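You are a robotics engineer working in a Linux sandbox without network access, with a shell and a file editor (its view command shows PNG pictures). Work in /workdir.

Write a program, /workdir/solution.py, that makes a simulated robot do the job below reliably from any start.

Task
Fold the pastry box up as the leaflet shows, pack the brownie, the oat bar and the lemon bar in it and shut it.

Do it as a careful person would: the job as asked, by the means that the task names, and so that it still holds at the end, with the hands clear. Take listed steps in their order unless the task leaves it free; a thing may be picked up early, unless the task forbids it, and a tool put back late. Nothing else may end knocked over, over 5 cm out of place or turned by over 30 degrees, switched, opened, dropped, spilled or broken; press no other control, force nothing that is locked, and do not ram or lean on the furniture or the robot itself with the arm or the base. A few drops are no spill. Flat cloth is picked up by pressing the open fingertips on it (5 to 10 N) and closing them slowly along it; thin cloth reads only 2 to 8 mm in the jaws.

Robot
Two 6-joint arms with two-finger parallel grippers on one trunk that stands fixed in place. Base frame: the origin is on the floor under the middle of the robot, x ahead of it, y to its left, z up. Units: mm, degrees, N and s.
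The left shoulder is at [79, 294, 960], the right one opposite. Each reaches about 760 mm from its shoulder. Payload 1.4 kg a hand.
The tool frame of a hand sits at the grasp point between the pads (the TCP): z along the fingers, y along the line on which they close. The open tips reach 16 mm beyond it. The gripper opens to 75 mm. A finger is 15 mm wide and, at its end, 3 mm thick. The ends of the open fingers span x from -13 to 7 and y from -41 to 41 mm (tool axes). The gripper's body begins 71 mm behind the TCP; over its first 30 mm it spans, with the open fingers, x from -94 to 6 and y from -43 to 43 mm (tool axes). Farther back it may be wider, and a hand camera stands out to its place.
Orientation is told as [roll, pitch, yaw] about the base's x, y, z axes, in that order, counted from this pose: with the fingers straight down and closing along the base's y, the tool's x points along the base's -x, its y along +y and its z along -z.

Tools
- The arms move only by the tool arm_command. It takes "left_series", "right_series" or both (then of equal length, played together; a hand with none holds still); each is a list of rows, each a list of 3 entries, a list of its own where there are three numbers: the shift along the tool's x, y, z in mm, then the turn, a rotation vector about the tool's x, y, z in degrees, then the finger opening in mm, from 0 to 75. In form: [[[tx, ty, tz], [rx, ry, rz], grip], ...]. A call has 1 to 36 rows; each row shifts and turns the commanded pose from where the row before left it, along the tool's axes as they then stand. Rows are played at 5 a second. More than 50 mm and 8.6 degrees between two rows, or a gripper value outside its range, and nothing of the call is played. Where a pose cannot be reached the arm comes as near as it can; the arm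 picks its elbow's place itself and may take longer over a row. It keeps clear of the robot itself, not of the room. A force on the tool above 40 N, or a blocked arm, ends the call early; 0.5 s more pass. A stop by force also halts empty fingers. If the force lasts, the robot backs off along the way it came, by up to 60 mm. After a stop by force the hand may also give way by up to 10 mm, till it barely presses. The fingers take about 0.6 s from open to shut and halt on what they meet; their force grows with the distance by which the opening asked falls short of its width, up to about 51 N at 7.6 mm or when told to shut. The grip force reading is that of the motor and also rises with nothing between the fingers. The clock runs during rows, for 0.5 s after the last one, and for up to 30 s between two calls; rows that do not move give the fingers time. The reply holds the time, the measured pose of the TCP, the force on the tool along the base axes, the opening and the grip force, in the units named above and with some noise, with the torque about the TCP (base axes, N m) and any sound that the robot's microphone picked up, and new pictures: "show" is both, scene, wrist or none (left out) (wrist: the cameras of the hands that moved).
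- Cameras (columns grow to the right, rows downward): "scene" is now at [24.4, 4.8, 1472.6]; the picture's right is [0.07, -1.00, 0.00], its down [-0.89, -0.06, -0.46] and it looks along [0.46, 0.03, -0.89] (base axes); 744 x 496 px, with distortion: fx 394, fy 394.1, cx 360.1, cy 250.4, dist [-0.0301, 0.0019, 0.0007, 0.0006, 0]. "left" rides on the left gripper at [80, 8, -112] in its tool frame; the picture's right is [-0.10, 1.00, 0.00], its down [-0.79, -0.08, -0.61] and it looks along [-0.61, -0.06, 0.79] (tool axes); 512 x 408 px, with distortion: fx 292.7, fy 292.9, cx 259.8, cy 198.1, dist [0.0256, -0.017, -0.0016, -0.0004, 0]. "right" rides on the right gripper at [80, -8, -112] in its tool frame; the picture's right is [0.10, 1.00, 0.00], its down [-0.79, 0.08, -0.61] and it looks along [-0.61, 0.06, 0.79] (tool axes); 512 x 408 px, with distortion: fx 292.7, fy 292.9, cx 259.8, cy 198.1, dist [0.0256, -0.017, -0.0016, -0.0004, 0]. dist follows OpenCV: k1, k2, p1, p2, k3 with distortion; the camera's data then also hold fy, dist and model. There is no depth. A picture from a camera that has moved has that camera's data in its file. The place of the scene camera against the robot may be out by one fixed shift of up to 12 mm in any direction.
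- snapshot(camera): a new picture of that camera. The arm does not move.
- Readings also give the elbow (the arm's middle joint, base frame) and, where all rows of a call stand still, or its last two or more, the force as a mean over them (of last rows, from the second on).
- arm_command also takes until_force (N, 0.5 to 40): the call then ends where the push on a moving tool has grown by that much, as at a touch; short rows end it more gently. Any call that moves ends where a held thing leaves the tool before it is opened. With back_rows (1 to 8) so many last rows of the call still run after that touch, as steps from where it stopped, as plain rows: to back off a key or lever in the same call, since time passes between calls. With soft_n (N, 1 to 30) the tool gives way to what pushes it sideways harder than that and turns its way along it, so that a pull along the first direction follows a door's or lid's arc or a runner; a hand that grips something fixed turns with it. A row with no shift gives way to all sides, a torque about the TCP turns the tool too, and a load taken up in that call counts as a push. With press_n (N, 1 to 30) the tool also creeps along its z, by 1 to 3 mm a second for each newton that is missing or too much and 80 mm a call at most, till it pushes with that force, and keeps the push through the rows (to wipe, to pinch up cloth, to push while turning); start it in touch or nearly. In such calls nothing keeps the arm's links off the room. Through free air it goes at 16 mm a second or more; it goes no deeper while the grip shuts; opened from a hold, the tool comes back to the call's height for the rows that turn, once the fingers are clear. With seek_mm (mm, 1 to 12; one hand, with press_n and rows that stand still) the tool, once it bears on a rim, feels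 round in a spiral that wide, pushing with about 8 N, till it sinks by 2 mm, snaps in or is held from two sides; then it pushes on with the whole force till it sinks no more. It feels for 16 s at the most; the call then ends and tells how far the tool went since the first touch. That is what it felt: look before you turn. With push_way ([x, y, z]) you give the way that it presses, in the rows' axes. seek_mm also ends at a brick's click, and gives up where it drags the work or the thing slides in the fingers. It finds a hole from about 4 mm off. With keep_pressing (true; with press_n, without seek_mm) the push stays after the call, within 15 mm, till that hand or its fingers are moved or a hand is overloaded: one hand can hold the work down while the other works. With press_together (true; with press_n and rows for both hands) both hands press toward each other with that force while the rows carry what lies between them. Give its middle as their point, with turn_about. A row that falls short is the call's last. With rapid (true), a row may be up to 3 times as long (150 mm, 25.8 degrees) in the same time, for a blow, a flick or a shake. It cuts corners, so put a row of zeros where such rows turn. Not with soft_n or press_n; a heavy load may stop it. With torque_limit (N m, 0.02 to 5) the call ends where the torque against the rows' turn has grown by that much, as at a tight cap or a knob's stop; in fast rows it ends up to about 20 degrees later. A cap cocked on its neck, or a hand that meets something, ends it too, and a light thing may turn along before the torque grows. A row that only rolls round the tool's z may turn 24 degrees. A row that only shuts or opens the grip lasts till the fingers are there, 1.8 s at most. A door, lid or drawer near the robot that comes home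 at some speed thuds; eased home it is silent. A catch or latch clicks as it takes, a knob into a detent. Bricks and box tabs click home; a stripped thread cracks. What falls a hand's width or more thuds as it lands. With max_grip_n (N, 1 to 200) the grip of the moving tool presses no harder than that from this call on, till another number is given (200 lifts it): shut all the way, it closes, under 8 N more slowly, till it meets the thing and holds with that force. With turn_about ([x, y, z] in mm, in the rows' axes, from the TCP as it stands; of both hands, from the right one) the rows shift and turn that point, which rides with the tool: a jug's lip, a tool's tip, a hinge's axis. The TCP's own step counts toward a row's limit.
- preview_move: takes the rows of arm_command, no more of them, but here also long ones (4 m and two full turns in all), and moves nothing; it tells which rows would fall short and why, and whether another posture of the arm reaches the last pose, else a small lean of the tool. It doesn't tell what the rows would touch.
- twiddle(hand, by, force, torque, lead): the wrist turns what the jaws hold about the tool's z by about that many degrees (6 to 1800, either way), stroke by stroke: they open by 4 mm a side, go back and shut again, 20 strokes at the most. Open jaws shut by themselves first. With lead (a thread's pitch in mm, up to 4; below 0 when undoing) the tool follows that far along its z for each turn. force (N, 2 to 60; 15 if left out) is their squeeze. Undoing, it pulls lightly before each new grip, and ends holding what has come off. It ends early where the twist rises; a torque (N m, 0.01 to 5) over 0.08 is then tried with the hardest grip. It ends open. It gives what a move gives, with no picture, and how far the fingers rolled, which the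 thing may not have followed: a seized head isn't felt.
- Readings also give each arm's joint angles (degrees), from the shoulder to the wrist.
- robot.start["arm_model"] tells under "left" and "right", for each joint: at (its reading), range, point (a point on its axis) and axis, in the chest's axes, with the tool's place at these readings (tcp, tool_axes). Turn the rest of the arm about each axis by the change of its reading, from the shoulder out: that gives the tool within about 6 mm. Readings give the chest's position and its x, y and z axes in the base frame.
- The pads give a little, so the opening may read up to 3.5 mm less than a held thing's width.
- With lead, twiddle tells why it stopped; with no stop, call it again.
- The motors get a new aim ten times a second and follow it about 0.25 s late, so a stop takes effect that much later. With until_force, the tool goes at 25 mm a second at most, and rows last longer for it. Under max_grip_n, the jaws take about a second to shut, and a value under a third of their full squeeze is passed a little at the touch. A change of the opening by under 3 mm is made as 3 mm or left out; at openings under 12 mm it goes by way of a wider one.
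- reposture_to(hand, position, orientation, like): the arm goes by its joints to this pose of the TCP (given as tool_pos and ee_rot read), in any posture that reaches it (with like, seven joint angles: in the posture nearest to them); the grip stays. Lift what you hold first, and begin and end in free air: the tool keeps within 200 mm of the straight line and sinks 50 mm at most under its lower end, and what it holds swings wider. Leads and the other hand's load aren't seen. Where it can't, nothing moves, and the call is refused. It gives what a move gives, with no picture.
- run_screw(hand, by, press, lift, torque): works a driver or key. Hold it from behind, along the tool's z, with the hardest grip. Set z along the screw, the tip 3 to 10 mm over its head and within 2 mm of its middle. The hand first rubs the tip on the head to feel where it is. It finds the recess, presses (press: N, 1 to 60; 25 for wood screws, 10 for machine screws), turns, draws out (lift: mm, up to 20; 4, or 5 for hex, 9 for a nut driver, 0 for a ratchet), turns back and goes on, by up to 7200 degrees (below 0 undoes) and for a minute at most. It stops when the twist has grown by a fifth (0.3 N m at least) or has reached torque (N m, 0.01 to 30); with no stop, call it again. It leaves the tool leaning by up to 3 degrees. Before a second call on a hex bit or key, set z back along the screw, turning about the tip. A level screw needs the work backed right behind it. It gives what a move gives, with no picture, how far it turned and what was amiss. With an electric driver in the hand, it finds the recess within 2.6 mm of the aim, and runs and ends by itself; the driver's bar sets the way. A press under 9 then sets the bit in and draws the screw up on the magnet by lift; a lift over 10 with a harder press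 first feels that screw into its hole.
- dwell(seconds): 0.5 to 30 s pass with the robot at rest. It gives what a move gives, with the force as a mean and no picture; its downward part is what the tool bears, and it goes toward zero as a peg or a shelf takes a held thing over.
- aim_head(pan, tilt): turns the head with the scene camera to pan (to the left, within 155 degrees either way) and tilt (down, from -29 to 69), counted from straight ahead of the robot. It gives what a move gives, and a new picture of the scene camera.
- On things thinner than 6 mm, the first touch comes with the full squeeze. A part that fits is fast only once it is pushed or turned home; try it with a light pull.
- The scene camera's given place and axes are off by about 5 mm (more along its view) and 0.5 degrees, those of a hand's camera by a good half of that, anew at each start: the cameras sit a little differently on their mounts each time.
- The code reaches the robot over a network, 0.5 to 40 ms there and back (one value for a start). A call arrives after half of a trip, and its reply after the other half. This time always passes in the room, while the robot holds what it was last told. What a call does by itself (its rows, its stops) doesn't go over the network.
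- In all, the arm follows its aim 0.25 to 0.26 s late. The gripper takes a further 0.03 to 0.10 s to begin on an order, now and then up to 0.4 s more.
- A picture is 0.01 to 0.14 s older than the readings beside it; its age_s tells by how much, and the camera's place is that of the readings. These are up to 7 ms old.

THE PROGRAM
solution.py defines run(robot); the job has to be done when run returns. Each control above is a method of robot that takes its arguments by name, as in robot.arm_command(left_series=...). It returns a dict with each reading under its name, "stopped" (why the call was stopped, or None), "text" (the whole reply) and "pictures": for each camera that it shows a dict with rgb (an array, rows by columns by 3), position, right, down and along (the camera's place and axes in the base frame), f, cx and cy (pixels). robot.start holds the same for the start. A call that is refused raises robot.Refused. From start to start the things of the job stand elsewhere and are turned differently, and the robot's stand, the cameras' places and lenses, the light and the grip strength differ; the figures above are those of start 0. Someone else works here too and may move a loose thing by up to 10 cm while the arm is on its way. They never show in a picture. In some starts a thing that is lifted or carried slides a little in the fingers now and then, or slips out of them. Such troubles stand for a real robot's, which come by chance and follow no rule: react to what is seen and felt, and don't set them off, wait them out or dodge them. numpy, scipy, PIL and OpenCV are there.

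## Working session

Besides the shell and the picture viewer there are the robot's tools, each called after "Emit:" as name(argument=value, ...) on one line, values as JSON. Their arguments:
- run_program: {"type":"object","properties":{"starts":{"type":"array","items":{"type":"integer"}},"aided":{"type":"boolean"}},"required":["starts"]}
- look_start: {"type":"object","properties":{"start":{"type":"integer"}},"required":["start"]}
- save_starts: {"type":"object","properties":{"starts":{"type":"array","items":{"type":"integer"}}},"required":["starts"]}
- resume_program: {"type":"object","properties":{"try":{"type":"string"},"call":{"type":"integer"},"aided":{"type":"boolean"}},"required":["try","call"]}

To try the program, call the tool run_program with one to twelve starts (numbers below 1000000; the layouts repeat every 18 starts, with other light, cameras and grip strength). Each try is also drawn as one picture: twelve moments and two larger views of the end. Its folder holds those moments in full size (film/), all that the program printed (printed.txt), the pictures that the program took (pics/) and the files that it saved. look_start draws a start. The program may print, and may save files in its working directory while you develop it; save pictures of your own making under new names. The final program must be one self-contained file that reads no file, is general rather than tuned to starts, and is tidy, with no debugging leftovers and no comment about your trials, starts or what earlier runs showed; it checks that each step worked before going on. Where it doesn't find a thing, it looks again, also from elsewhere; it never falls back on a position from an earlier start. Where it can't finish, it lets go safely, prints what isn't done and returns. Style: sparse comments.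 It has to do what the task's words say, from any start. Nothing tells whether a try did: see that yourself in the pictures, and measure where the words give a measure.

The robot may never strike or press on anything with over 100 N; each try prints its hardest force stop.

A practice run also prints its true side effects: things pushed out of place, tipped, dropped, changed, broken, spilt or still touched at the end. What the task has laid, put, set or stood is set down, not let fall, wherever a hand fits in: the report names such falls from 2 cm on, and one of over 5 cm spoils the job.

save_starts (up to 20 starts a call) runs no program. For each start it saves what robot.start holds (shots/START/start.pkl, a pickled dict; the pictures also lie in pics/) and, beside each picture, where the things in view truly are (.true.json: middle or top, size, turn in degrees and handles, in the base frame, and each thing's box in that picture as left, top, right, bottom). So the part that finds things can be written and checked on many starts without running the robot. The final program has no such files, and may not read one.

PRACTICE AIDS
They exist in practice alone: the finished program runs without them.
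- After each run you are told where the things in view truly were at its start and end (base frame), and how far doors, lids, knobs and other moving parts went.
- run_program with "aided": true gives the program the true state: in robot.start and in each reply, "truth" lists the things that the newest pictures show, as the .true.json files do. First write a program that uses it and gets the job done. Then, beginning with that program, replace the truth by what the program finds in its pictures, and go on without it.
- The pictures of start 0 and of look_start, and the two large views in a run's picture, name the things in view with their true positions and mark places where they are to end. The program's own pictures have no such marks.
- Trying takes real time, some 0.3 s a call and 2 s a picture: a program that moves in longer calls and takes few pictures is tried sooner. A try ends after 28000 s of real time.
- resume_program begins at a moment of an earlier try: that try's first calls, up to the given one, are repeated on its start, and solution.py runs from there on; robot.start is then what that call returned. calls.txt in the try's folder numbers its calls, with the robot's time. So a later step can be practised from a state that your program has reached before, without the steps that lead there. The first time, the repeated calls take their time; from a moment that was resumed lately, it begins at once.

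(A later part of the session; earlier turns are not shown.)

```bash
cd /workdir; ls; wc -l src/*.py w.py dev.py phys.py dry.py; cat solution.py
```

```text
__pycache__
ana1.py
ana2.py
ana3.py
ba.pkl
ba.py
blank.py
build.py
cam.py
ck
core.py
dev.py
dry.py
fitarm.py
handview.py
kin.py
kin2.py
lib0.py
mont.py
ops.py
ortho_all.py
phys.py
pics
runs
shots
solution.py
src
start0
t.py
v
w.py
  236 src/a_geom.py
   64 src/b2_model.py
  174 src/b_blank.py
  248 src/c_rig.py
  298 w.py
  143 dev.py
   57 phys.py
   27 dry.py
 1247 total
import sys; sys.path.insert(0,'/workdir')
from w import *
def run(robot):
    J=loadJ('flapgrip',robot); R,L='right','left'
    def rep(t):
        truth(J.rig,t); print('    ',[(k[0],J.opening(k),J.force(k),(J.rig.pose(k)-J.rig.aim[k])[:3,3]) for k in SIDE])
    W=wall_grip(); G=lambda b,l,a: folded(dict(back=b,lid=l),'lid')@flap_grip(a,-1,0,-12)
    path=np.vstack([np.linspace((45,0,0),(0,55,-3),22),np.linspace((0,55,-3),(0,91,-8),14)[1:]])
    go2(J,{R:[tilted(t)@W for t,b,l in path],L:[tilted(t)@G(b,l,0) for t,b,l in path]}); J.rig.robot.dwell(seconds=5); rep('up')
    J.go(L,[G(b,l,0) for b,l in np.linspace((91,-8),(53,0),12)]); J.rig.set_grip(L,50)
    def away(T): J.go(L,[T@frame((0,0,-d)) for d in (15,30,45,60)])
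    away(G(53,0,0)); rep('rest')
    J.rig.play({L:J.rig.swing(L,tip_at((270,330,1020),attitude(0)),1000)})
    B=frame((410,-20,740),rot(Z,20)); J.rig.play({R:[blend(J.box,B,k/20)@W for k in range(21)]}); J.see('moved'); print(inv(J.box)@B); J.box=B; saveJ('raised',J)
    for sx,name in ((-1,'left lid wing'),(1,'right lid wing')):
        A=dict(back=now(J.rig,'back wall'),lid=now(J.rig,'lid')); T=wing_grip(A,sx,0,depth=20)
        J.rig.play({L:J.rig.swing(L,J.box@T@frame((0,0,-70)),1020)},{L:50}); J.go(L,[T@frame((0,0,-d)) for d in (70,70,55,40,30,20,10,0,0)]); J.go(L,[T]*5,0); rep('grip')
        P=lambda a: wing_grip(dict(back=np.interp(a,(0,30),(A['back'],62)),lid=A['lid']),sx,a,depth=20)
        for a0,a1 in ((0,60),(60,110),(110,146)):
            J.go(L,[P(a) for a in np.arange(a0,a1+1,4)]); rep(a1)
        J.rig.robot.dwell(seconds=8); J.go(L,[P(a) for a in np.arange(146,79,-6)]); T=wing_grip(A,sx,80); J.go(L,[T]*3); J.rig.set_grip(L,30); away(T); J.go(L,[T@frame((0,0,-95))]*2); rep('set')
    saveJ('airwings',J)
```

```bash
cd /workdir; cat w.py
```

```text
from dev import *
from phys import tbox,now
import re
GIVE=vec(0.3,0.19,0.24,3.0,3.3,4.0)
def leaning(side,T,force,point=TIP):
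    q=joints_for(side,T)
    if q is None: return T
    p=apply(T,point)
    lever=np.array([apply(skeleton(side,q+d)[0],point)-p for d in np.eye(6)*0.01])/math.radians(0.01)/1000
    return skeleton(side,q+GIVE*(lever@force))[0]
def chest_gap(S):
    d=np.c_[np.maximum(S[:,0]-169,0),np.maximum(abs(S[:,1])-380,0),np.maximum(np.maximum(800-S[:,2],S[:,2]-860),0)]
    return float((np.linalg.norm(d,axis=1)-S[:,3]).min())
BASE={k:np.eye(4) for k in SIDE}
JOINT_LO[2]=30
def room(side,T): return slack(side,BASE[side]@T)
def margin(side,T,w=60):
    T=BASE[side]@T; s=slack(side,T)
    if s<0: return s-50
    return min(3*(s-2),chest_gap(arm_spheres(side,T,w)[:-2]))
def eased(side,T):
    p=apply(T,TIP); a=np.cross(unit((p-(60,300*SIDE[side],0))*(1,1,0)),Z)
    for t in range(0,45,2):
        U=about(p,a,t)@T
        if room(side,U)>3: return U
    return T
def play(self,paths,grips=None,**options):
    count=max(len(p) for p in paths.values()); rows={}
    for side,path in paths.items():
        hand=self.hands[side]; grip=(grips or {}).get(side,hand.grip); grip=list(grip) if np.ndim(grip) else [grip]
        rows[side]=[(T,hand.as_read(T),float(np.clip(grip[min(i,len(grip)-1)],0,75))) for i,T in enumerate(path+path[-1:]*(count-len(path)))]
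    worst=999
    for i in list(range(0,count,3))+[count-1]:
        S=[arm_spheres(s,rows[s][i][0] if s in paths else self.aim[s],self.hands[s].grip) for s in SIDE]
        if S[0] is not None and S[1] is not None: worst=min(worst,gap(*S))
    if worst<15: print('   GAP',round(worst))
    if worst<-3: raise Failed('arms collide')
    done=0
    while done<count:
        series={s+'_series':[] for s in paths}; source=[]; last={s:self.hands[s].command for s in paths}
        for i in range(done,count):
            parts=max(steps_between(last[s],rows[s][i][1],49,8.5) for s in paths)
            if len(source)+parts>36 and source: break
            for s in paths:
                d=blend(np.eye(4),inv(last[s])@rows[s][i][1],1); steps=[blend(np.eye(4),d,k/parts) for k in range(parts+1)]
                for a,b in zip(steps,steps[1:]):
                    e=inv(a)@b; series[s+'_series'].append([e[:3,3].tolist(),rotvec(e[:3,:3]).tolist(),rows[s][i][2]])
                last[s]=rows[s][i][1]
            source+=[i]*parts
        self.reading=self.robot.arm_command(**series,**options); why=self.reading['stopped']; i=source[-1]
        if why:
            m=re.search(r'row (\d+)',why); i=source[min(int(m.group(1)),len(source))-1] if m else i
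        for s in paths:
            self.aim[s],self.hands[s].command,self.hands[s].grip=rows[s][i]
            if why: self.hands[s].command,self.aim[s]=read_pose(self.reading,s),self.pose(s)
        for s in SIDE:
            if why and s not in paths:
                h=self.hands[s]; h.command=read_pose(self.reading,s); paths=dict(paths,**{s:[]}); rows[s]=[(self.aim[s],h.as_read(self.aim[s]),h.grip)]*(count+2)
        if why and 'left the tool' not in why:
            if 'until_force' in options: return False
            raise Failed(why)
        done=min(i+1,count-1) if why else i+1
    return True
Rig.play=play
def resync(rig,side):
    h=rig.hands[side]; d=inv(h.command)@read_pose(rig.reading,side)
    if np.linalg.norm(d[:3,3])>4 or np.linalg.norm(rotvec(d[:3,:3]))>1.5:
        print('   RESYNC',side,d[:3,3],rotvec(d[:3,:3]))
        rig.reading=rig.robot.reposture_to(hand=side,position=h.command[:3,3].tolist(),orientation=Rotation.from_matrix(h.command[:3,:3]@DOWN).as_euler('xyz',degrees=True).tolist(),like=rig.reading[side+'_joint angles'])
def park_at(side): return tip_at((260,300*SIDE[side],980),attitude(0))
class Crease:
    def __init__(s,name,h,u,reach,span):
        s.name,s.h0,s.u,s.reach,s.span=name,vec(*h,1.5),vec(*u,0),reach,span; s.a=np.cross(s.u,Z); s.put(0,1)
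    def put(s,along,flip):
        s.h=s.h0+along*s.a; s.flip=flip; s.R=attitude(math.degrees(math.atan2(s.u[1],s.u[0]))+90*flip); s.out=np.sign(s.R[:,1]@s.u); return s
    def at(s,angle,r,n=0): return s.h+rot(s.a,angle)@(r*s.u+n*Z)
    def jaws(s,inner,lean,w,skew=0):
        S=rot(s.a,lean); return tip_at(inner+S@s.u*w/2,S@s.R@rot(Y,skew))
    def inner(s,w): return TIP-s.out*Y*(w/2+1.5)
CR={c.name:c for c in [Crease('right side',(91.3,0),(1,0),55.3,60),Crease('left side',(-91.3,0),(-1,0),55.3,60),
    Crease('inner wall',(0,-158.5),(0,-1),53.5,20),Crease('right lid wing',(86.8,260),(1,0),47.4,35),Crease('left lid wing',(-86.8,260),(-1,0),47.4,35),
    Crease('lid flap',(0,334),(0,1),47.6,50)]}
class Job:
    log=False
    def __init__(s,rig):
        s.rig=rig; s.safe=95; s.busy=set()
        for k in SIDE: BASE[k]=inv(rig.hands[k].base)
    def see(s,tag=''):
        s.box=tbox(s.rig,tag); return s.box
    def ang(s,side,*names):
        s.rig.look(side); r=s.rig.robot
        if any(n not in r.fresh for n in names): s.rig.look('scene')
        v=[round(r.truth[n]['now'],1) for n in names]; return v[0] if len(v)==1 else v
    def opening(s,side): return s.rig.reading[side+'_opening']
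    def squeeze_force(s,side): return s.rig.reading[side+'_gripper_force']
    def force(s,side): return s.box[:3,:3].T@s.rig.reading[side+'_ft_force']
    def where(s,side): return inv(s.box)@s.rig.pose(side)
    def world(s,side,T,force=None,point=TIP):
        return s.box@T if force is None else leaning(side,s.box@T,s.box[:3,:3]@force,point)
    def go(s,side,poses,grip=None,force=None,point=TIP,**o):
        forces=force if np.ndim(force)==2 else [force]*len(poses)
        try: return s.rig.play({side:[s.world(side,T,f,point) for T,f in zip(poses,forces)]},None if grip is None else {side:grip},**o)
        finally:
            if s.log and OTHER[side] in s.busy: print('     H',s.rig.robot.n,s.force(OTHER[side]),apply(s.where(OTHER[side]),toe),'A',s.force(side),(s.where(side)-poses[-1])[:3,3])
    def rise(s,side,back=0):
        rig=s.rig
        if back: rig.play({side:[eased(side,T) for T in rig.line(side,rig.aim[side]@frame((0,0,-back)),step=15)]})
        up=TABLE+s.safe-apply(rig.aim[side],TIP)[2]
        if up>0: rig.play({side:[eased(side,T) for T in rig.line(side,shifted(rig.aim[side],up*Z),step=20)]})
    def fly(s,side,T,grip=None):
        o=OTHER[side]
        if o not in s.busy and np.linalg.norm((s.rig.aim[o]-park_at(o))[:3,3])>20: s.park(o)
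        rig=s.rig; T=s.box@T; up=max(TABLE+s.safe-apply(T,TIP)[2],0); s.rise(side)
        over=eased(side,shifted(T,up*Z)); rig.play({side:[eased(side,U) for U in rig.swing(side,over,TABLE+s.safe)]+[over]*2},None if grip is None else {side:grip}); resync(rig,side)
        rig.play({side:[eased(side,shifted(T,z*Z)) for z in list(np.arange(up,20,-15))[1:]+[z for z in (20,12,7,3) if z<up]]+[T]})
    def park(s,side):
        s.rise(side); s.rig.play({side:s.rig.swing(side,park_at(side),TABLE+s.safe)}); resync(s.rig,side)
    def choose(s,c,fold):
        best=[]
        for side in SIDE:
            for flip in (1,-1):
                for along in np.linspace(-c.span,c.span,5):
                    c.put(along,flip); w=c.reach+8
                    m0=min(margin(side,s.box@c.jaws(c.at(0,0),0,x),x) for x in (3,w))
                    if m0<0: continue
                    if fold:
                        for g in (0,-12,12,-24,24,-36,36):
                            m=min([m0]+[margin(side,s.box@c.jaws(c.at(90+l,15),l,3,g),3) for l in (0,30,62)])
                            best.append((min(m,25)-abs(along)/20-abs(g)/4,side,along,flip,g,m))
                    else:
                        lean=max([0]+[l for l in (23,31,39,47,55,59) if min(margin(side,s.box@c.jaws(c.at(0,0),k,w-8)) for k in (l/2,l))>8])
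                        best.append((min(m0,25)-abs(along)/20+lean,side,along,flip,lean,m0))
        _,side,along,flip,g,m=max(best); c.put(along,flip); print('  choose',c.name,side,along,flip,g,round(m))
        if m<0: raise Failed('no way')
        return side,g
    def angle(s,side,c):
        return round(sum(s.ang(side,'inner wall','wall top')),1) if c.name=='inner wall' else s.ang(side,c.name)
    def pinch(s,side,c,A0,top,G=14,P=22,at=1.0,rate=0.25,hold=4):
        w=c.reach*cosd(A0)-at
        def pose(th,w=w): return c.jaws(c.at(th,at,1.5),th-math.degrees(2.7/w),w)
        s.fly(side,shifted(pose(0,w+7),3*Z),w+7)
        print('  pinch',c.name,'err',(s.where(side)-shifted(pose(0,w+7),3*Z))[:3,3],end=' ')
        s.go(side,[shifted(pose(0,w+7),1.5*Z)]+[pose(0,w+7)]*7,force=[-P*Z*min(1,k/5) for k in range(8)])
        s.go(side,[pose(0,w+4)]+[pose(0)]*5,w-7,force=-P*Z,max_grip_n=G); th=0
        print('from %.1f w %.1f o %.1f g %.0f F'%(A0,w,s.opening(side),s.squeeze_force(side)),s.force(side),end=' ')
        while th<top and s.squeeze_force(side)>2.5:
            nx=min(top,th+(7 if th==0 else 4)); fs=np.arange(th,nx+0.01,1 if th==0 else rate)[1:]
            s.rig.play({side:[s.world(side,pose(f),-P*Z,TIP+(c.inner(w)-TIP)*min(1,f/3)) for f in fs]}); th=nx
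            if th%8==7 or s.squeeze_force(side)<2.5: print('%d:%.1f/%.0f'%(th,s.opening(side),s.squeeze_force(side)),end=' ')
        if s.squeeze_force(side)>2.5:
            s.rig.robot.dwell(seconds=hold); print('top',s.angle(side,c),s.force(side),end=' ')
            back=np.arange(th,th*0.45,-3); s.go(side,[pose(f) for f in back],force=-P*Z,point=c.inner(w)); th=back[-1]
        s.go(side,[pose(th),shifted(pose(th),3*Z)]); s.rig.set_grip(side,w+10); s.rise(side,35)
        A=s.angle(side,c); print('set',A); return A
    def lift(s,c,want=27,A=0):
        for k in range(6):
            s.see(); side,lean=s.choose(c,False)
            A=s.pinch(side,c,A,min(lean,67-round(A)),rate=0.25 if A<10 else 0.5)
            if A>=want: return A
        raise Failed('lift')
    def squeeze(s,side,c,A0,P=12):
        w=min(71,c.reach*cosd(A0)+9); base=c.at(0,-1.5,1.5)
        s.fly(side,shifted(c.jaws(base,0,w),3*Z),w+3)
        s.go(side,[c.jaws(base,0,w)]*4,force=[-P*Z*k/3 for k in range(4)],point=c.inner(w))
        ws=list(np.linspace(w,3,int(w/3.2)))
        s.rig.play({side:[s.world(side,c.jaws(base,0,x),-P*Z,c.inner(x)) for x in ws+[3,3]]},{side:ws},max_grip_n=30)
        print('  squeeze',c.name,s.ang(side,c.name),'o',s.opening(side),end=' ')
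    def fold(s,c,A0,top=152,hold=8,rho=15):
        s.see(); side,g=s.choose(c,True); s.squeeze(side,c,A0)
        s.go(side,[c.jaws(c.at(90,r,3),0,6) for r in (3,8,rho)]+[c.jaws(c.at(90,rho,3),0,6,g*k/6) for k in range(7)],6)
        face=lambda th: c.jaws(c.at(th,rho,1.5),th-90,3,g)
        s.go(side,[face(90)]*4,0,max_grip_n=200)
        ths=np.linspace(90,top,16); s.go(side,[face(t) for t in ths],force=[-Z*(1+(t-90)/20) for t in ths]); s.rig.robot.dwell(seconds=hold)
        print('top',s.ang(side,c.name),'hand',math.degrees(math.acos(-s.where(side)[2,2])).__round__(1),end=' ')
        s.go(side,[face(t) for t in np.linspace(top,88,12)]); s.rig.set_grip(side,30); s.rise(side)
        A=s.ang(side,c.name); print('set',A); return A
    def spot(s,side,p,pitch=0,dyaw=0):
        P=apply(s.box,vec(p[0],p[1],3)); return inv(s.box)@tip_at(P,attitude(heading(side,P)+dyaw,pitch),toe if pitch else TIP)
    def slide(s,target,spots,N=8):
        T={side:s.spot(side,p) for side,p in spots.items()}
        for side in T:
            s.fly(side,shifted(T[side],3*Z),0); s.busy.add(side); s.go(side,[T[side]]*4,force=[-N*Z*k/3 for k in range(4)])
        n=max(4,int(max(np.linalg.norm(((target-s.box)@T[k])[:3,3]) for k in T)/3)); paths={}
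        for side in T:
            way=unit(((target-s.box)@T[side])[:3,3]); home=s.box@T[side]
            paths[side]=[leaning(side,frame((blend(s.box,target,k/n)@T[side])[:3,3],home[:3,:3]),-N*Z+0.5*N*way) for k in range(n+1)]
            paths[side]+=[frame((target@T[side])[:3,3]+z*Z,home[:3,:3]) for z in (0,5)]
        s.rig.play(paths)
        s.busy.clear()
        for side in T: s.park(side)

    # ---- two hands
    def holder(s,side,others,spots):
        best=None
        for p in spots:
            for pitch,dy in ((0,0),(0,50),(0,-50),(15,0),(30,0),(42,0)):
                T=s.spot(side,p,pitch,dy); W=s.box@T; m=margin(side,W,0)
                if m<5: continue
                S=arm_spheres(side,BASE[side]@W,0); S[:,:3]=apply(inv(BASE[side]),S[:,:3])
                g=min(gap(S,o) for o in others); wall=gap(hand_spheres(T,0),s.walls)
                score=min(g-35,m,3*wall,20)-np.hypot(*p)/25-pitch/20
                if best is None or score>best[0]: best=score,T,(p,pitch,dy,round(g),round(m),round(wall))
        return best
    def press(s,side,T,N=20):
        s.fly(side,shifted(T,3*Z),0); s.go(side,[T]*7,force=[-N*Z*min(1,k/5) for k in range(7)],point=toe); s.held=T; s.busy.add(side)
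        print('  press',side,s.force(side),end=' ')
    def unpress(s,side):
        s.go(side,[s.held,shifted(s.held,3*Z)]); s.busy.discard(side); s.park(side)
    def spheres(s,side,T,w):
        S=arm_spheres(side,BASE[side]@s.box@T,w); S[:,:3]=apply(inv(BASE[side]),S[:,:3]); return S
    def pair(s,variants,spots):
        found=[]
        for key,side,path,ws,cost in variants:
            pick=np.linspace(0,len(path)-1,5).astype(int)
            m=min(margin(side,s.box@path[i],ws[i]) for i in pick)
            if m>3: found.append((min(m,20)-cost,key,side,[s.spheres(side,path[i],ws[i]) for i in pick[::2]]))
        found.sort(key=lambda f:-f[0]); best=None
        for side in SIDE:
            for score,key,_,S in [f for f in found if f[2]==side][:4]:
                h=s.holder(OTHER[side],S,spots)
                if h and (best is None or score+2*h[0]>best[0]): best=score+2*h[0],key,side,h
        print('  pair',best[1],best[2],round(best[0]),best[3][2]); return best[1],best[2],best[3][1]
    def ear_pose(s,sx,sy,flip,sig,al,r=34,depth=14,pitch=0):
        u=vec(sx*cosd(sig),0,sind(sig)); n=vec(-sx*sind(sig),0,cosd(sig)); d=sy*Y*cosd(al)+n*sind(al)
        x=flip*d; R=np.array([x,np.cross(-u,x),-u]).T@rot(Y,pitch)
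        return tip_at(vec(sx*91.3,sy*93.5,1.5)+u*(53.3-depth)+d*r,R)
    def ear(s,sx,sy,top=142,lean=83):
        lr='right' if sx>0 else 'left'; name=lr+(' back ear' if sy>0 else ' front ear'); s.see()
        sig,a0=now(s.rig,lr+' side'),now(s.rig,name)
        als=np.linspace(a0,top,int((top-a0)/6)+2)
        def path(flip,pitch): return [s.ear_pose(sx,sy,flip,np.interp(a,(a0,a0+20),(sig,min(sig,lean))),a,pitch=pitch) for a in als]
        variants=[((flip,pitch),side,path(flip,pitch),[3]*len(als),abs(pitch)/4) for side in SIDE for flip in (1,-1) for pitch in (0,15,-15)]
        spots=[(x,y) for x in (-50,0,50) for y in (-125,-70,-20,30,80,125,180,240)]
        key,side,H=s.pair(variants,spots); s.press(OTHER[side],H); P=path(*key)
        s.fly(side,P[0],30); s.go(side,[P[0]]*4,0,max_grip_n=200); print(name,s.ang(side,name,lr+' side'),'o',s.opening(side),end=' ')
        n=len(P)*6//10
        s.go(side,P[:n]); print(s.ang(side,name,lr+' side'),round(als[n-1]),'err',(s.where(side)-P[n-1])[:3,3],end=' ')
        s.go(side,P[n:]); s.rig.robot.dwell(seconds=8); print('top',s.ang(side,name,lr+' side'),'err',(s.where(side)-P[-1])[:3,3],'o',s.opening(side),s.force(side),end=' ')
        s.go(side,[p for p,a in zip(P,als) if a>80][::-1]); s.rig.set_grip(side,24); s.rise(side); print('set',s.ang(side,name,lr+' side'))
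        s.park(side); s.unpress(OTHER[side])
    def chain(s,c,th,phi,r,n=0):
        d=lambda t: rot(c.a,t)@c.u
        return vec(c.h[0],-96.7,1.5)+55.3*d(th)+6.5*d((th+phi)/2)+r*d(phi)+n*d(phi+90)
    def front_paths(s,c,tilt=-25,rho=(26,34,42)):
        lift=[c.jaws(s.chain(c,t,90,35,1.5),0,3) for t in np.arange(0,90.1,4.5)]
        key=np.array([(-190,78,0,45),(-100,88,0,45),(-80,86,-12,58),(-66,78,-25,58),(-60,66,-25,48),(-59,56,-20,42.5),(-59,42,-8,40),(-59,25,0,39.5),(-59,9,0,39.5)],float)
        rows=np.vstack([np.linspace(a,b,n,endpoint=False) for a,b,n in zip(key,key[1:],(11,5,5,4,4,5,5,4))]+[key[-1:]])
        return lift,[c.jaws(vec(c.h[0],y,z),l,w) for y,z,l,w in rows],list(rows[:,3])
    def front(s):
        c=CR['inner wall']; s.see(); variants=[]; N=('front wall','wall top','inner wall')
        for flip in (1,-1):
            for along in (0,):
                lift,sweep,ws=s.front_paths(c.put(along,flip))
                path=[c.jaws(c.at(0,0),0,50),lift[-1],sweep[0],sweep[25],sweep[-1]]
                variants+=[((along,flip),side,path,[50,3,60,50,10],abs(along)/10) for side in SIDE]
        key,side,H=s.pair(variants,[(x,y) for x in (-45,0,45) for y in (20,40,60)]); c.put(*key); s.press(OTHER[side],H)
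        lift,sweep,ws=s.front_paths(c)
        s.squeeze(side,c,now(s.rig,'inner wall')); s.go(side,[c.jaws(c.at(0,-1.5,1.5),0,3)]*4,0,max_grip_n=200); print(s.ang(side,*N),s.opening(side))
        s.go(side,[c.jaws(c.at(90,r,3),0,6) for r in (3,8,15,25,35)],6); s.go(side,[lift[0]]*4,0,max_grip_n=200)
        push=lambda ths,F=4: np.array([F*(Y*sind(t)+Z*cosd(t))*min(1,t/20) for t in ths])
        s.go(side,lift,force=push(np.arange(0,90.1,4.5),2.5)); print('90:',s.ang(side,*N),'err',(s.where(side)-lift[-1])[:3,3])
        deep=lambda th,lean,r=1.5: c.jaws(s.chain(c,th,th,-6.5)+rot(c.a,lean)@(r*Z+1.5*Y),lean,3)
        s.go(side,[deep(90,0,r) for r in (41,41,41,30,20,10,4,1.5,1.5)],7,force=2*Y); s.go(side,[deep(90,0)]*4,0,force=2*Y)
        print('deep',s.ang(side,*N),'err',(s.where(side)-deep(90,0))[:3,3],s.opening(side))
        down=[deep(t,(90-t)/5) for t in np.arange(90,4,-5)]
        s.go(side,down[:9],force=-2*Y); print('half',s.ang(side,*N),s.opening(side))
        s.go(side,down[9:],force=-4*Z); s.rig.robot.dwell(seconds=5); print('down',s.ang(side,*N),'err',(s.where(side)-down[-1])[:3,3],s.opening(side))
        up=[deep(t,17) for t in np.arange(5,91,5)]
        s.go(side,up,force=push(np.arange(5,91,5),2.5)); s.rig.robot.dwell(seconds=4); print('up',s.ang(side,*N),'err',(s.where(side)-up[-1])[:3,3],s.opening(side))
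        s.go(side,[deep(t,(t-50)*0.4) for t in np.arange(90,49,-5)]); s.rig.set_grip(side,50); s.safe=140; s.rise(side); print('set',s.ang(side,*N)); saveJ('fw2',s); print(side,key)
        s.sweep(side,c)
    def sweep(s,side,c):
        N=('front wall','wall top','inner wall'); lift,sweep,ws=s.front_paths(c); s.safe=140
        s.fly(side,sweep[0],ws[0]); last=0
        fs=np.array([-Z*np.interp(i,(21,30,38,43),(0,6,8,3)) for i in range(len(sweep))])
        for n in (17,22,26,30,35,40,len(sweep)):
            s.go(side,sweep[last:n],ws[last:n],force=fs[last:n]); last=n
            print('  ',n,s.ang(side,*N),'err',(s.where(side)-sweep[n-1])[:3,3],'o',s.opening(side),round(ws[n-1],1),'g',s.squeeze_force(side),s.force(side))
        for w0,w1 in ((39.5,28),(28,18),(18,10),(10,3)):
            w=np.linspace(w0,w1,5); P=[c.jaws(vec(c.h[0],-98.4+max(x,9.5),9),0,max(x,9.5)) for x in w]; s.go(side,P,list(w))
            print('  ',w1,s.ang(side,*N),'err',(s.where(side)-P[-1])[:3,3],'o',s.opening(side),'g',s.squeeze_force(side),s.force(side))
        saveJ('closed2',s)
        s.rig.set_grip(side,24); print('  open',s.ang(side,*N)); s.safe=95; s.park(side); s.unpress(OTHER[side])
    walls=np.array([(x,y,z,2) for x in (-92,92) for y in range(-150,151,15) for z in (25,55)]+[(x,-205,32,2) for x in range(-85,86,17)]+[(x,y,55,2) for x in (-75,-60,-45,-33,33,45,60,75) for y in (-94,94)],float)
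def saveJ(name,J): save(name,J.rig,J.box,{k:v for k,v in J.__dict__.items() if k in ('busy','held','safe')})
def loadJ(name,robot):
    rig,box,*d=load(name,robot); J=Job(rig); J.box=box; J.__dict__.update(*d); return J
def tilted(t): return about(vec(0,-98.2,0),X,t)
def wall_grip(flip=1,along=0,z=25,g=0): return CR['inner wall'].put(0,flip).jaws(vec(along,-88.7,z),0,9.5,g)
def flap_grip(th,flip,along=0,g=0,rho=15):
    c=CR['lid flap'].put(along,flip); return c.jaws(c.at(th,rho,1.5),th-90,3,g)
def go2(J,paths,grips=None,forces={},**o):
    n=max(len(p) for p in paths.values())
    return J.rig.play({k:[J.world(k,T,forces[k][i] if k in forces else None) for i,T in enumerate(p)] for k,p in paths.items()},grips,**o)
def wing_grip(A,sx,al,r=32,depth=20,skew=0):
    name='far wing' if sx>0 else 'near wing'
    R=np.array([-sx*X,np.cross(-Y,-sx*X),-Y]).T@rot(Y,skew)
    return folded(dict(A,**{name:al}),name)@tip_at(vec(sx*(86.8+r),328.4-0.39*r-depth,1.5),R)
```

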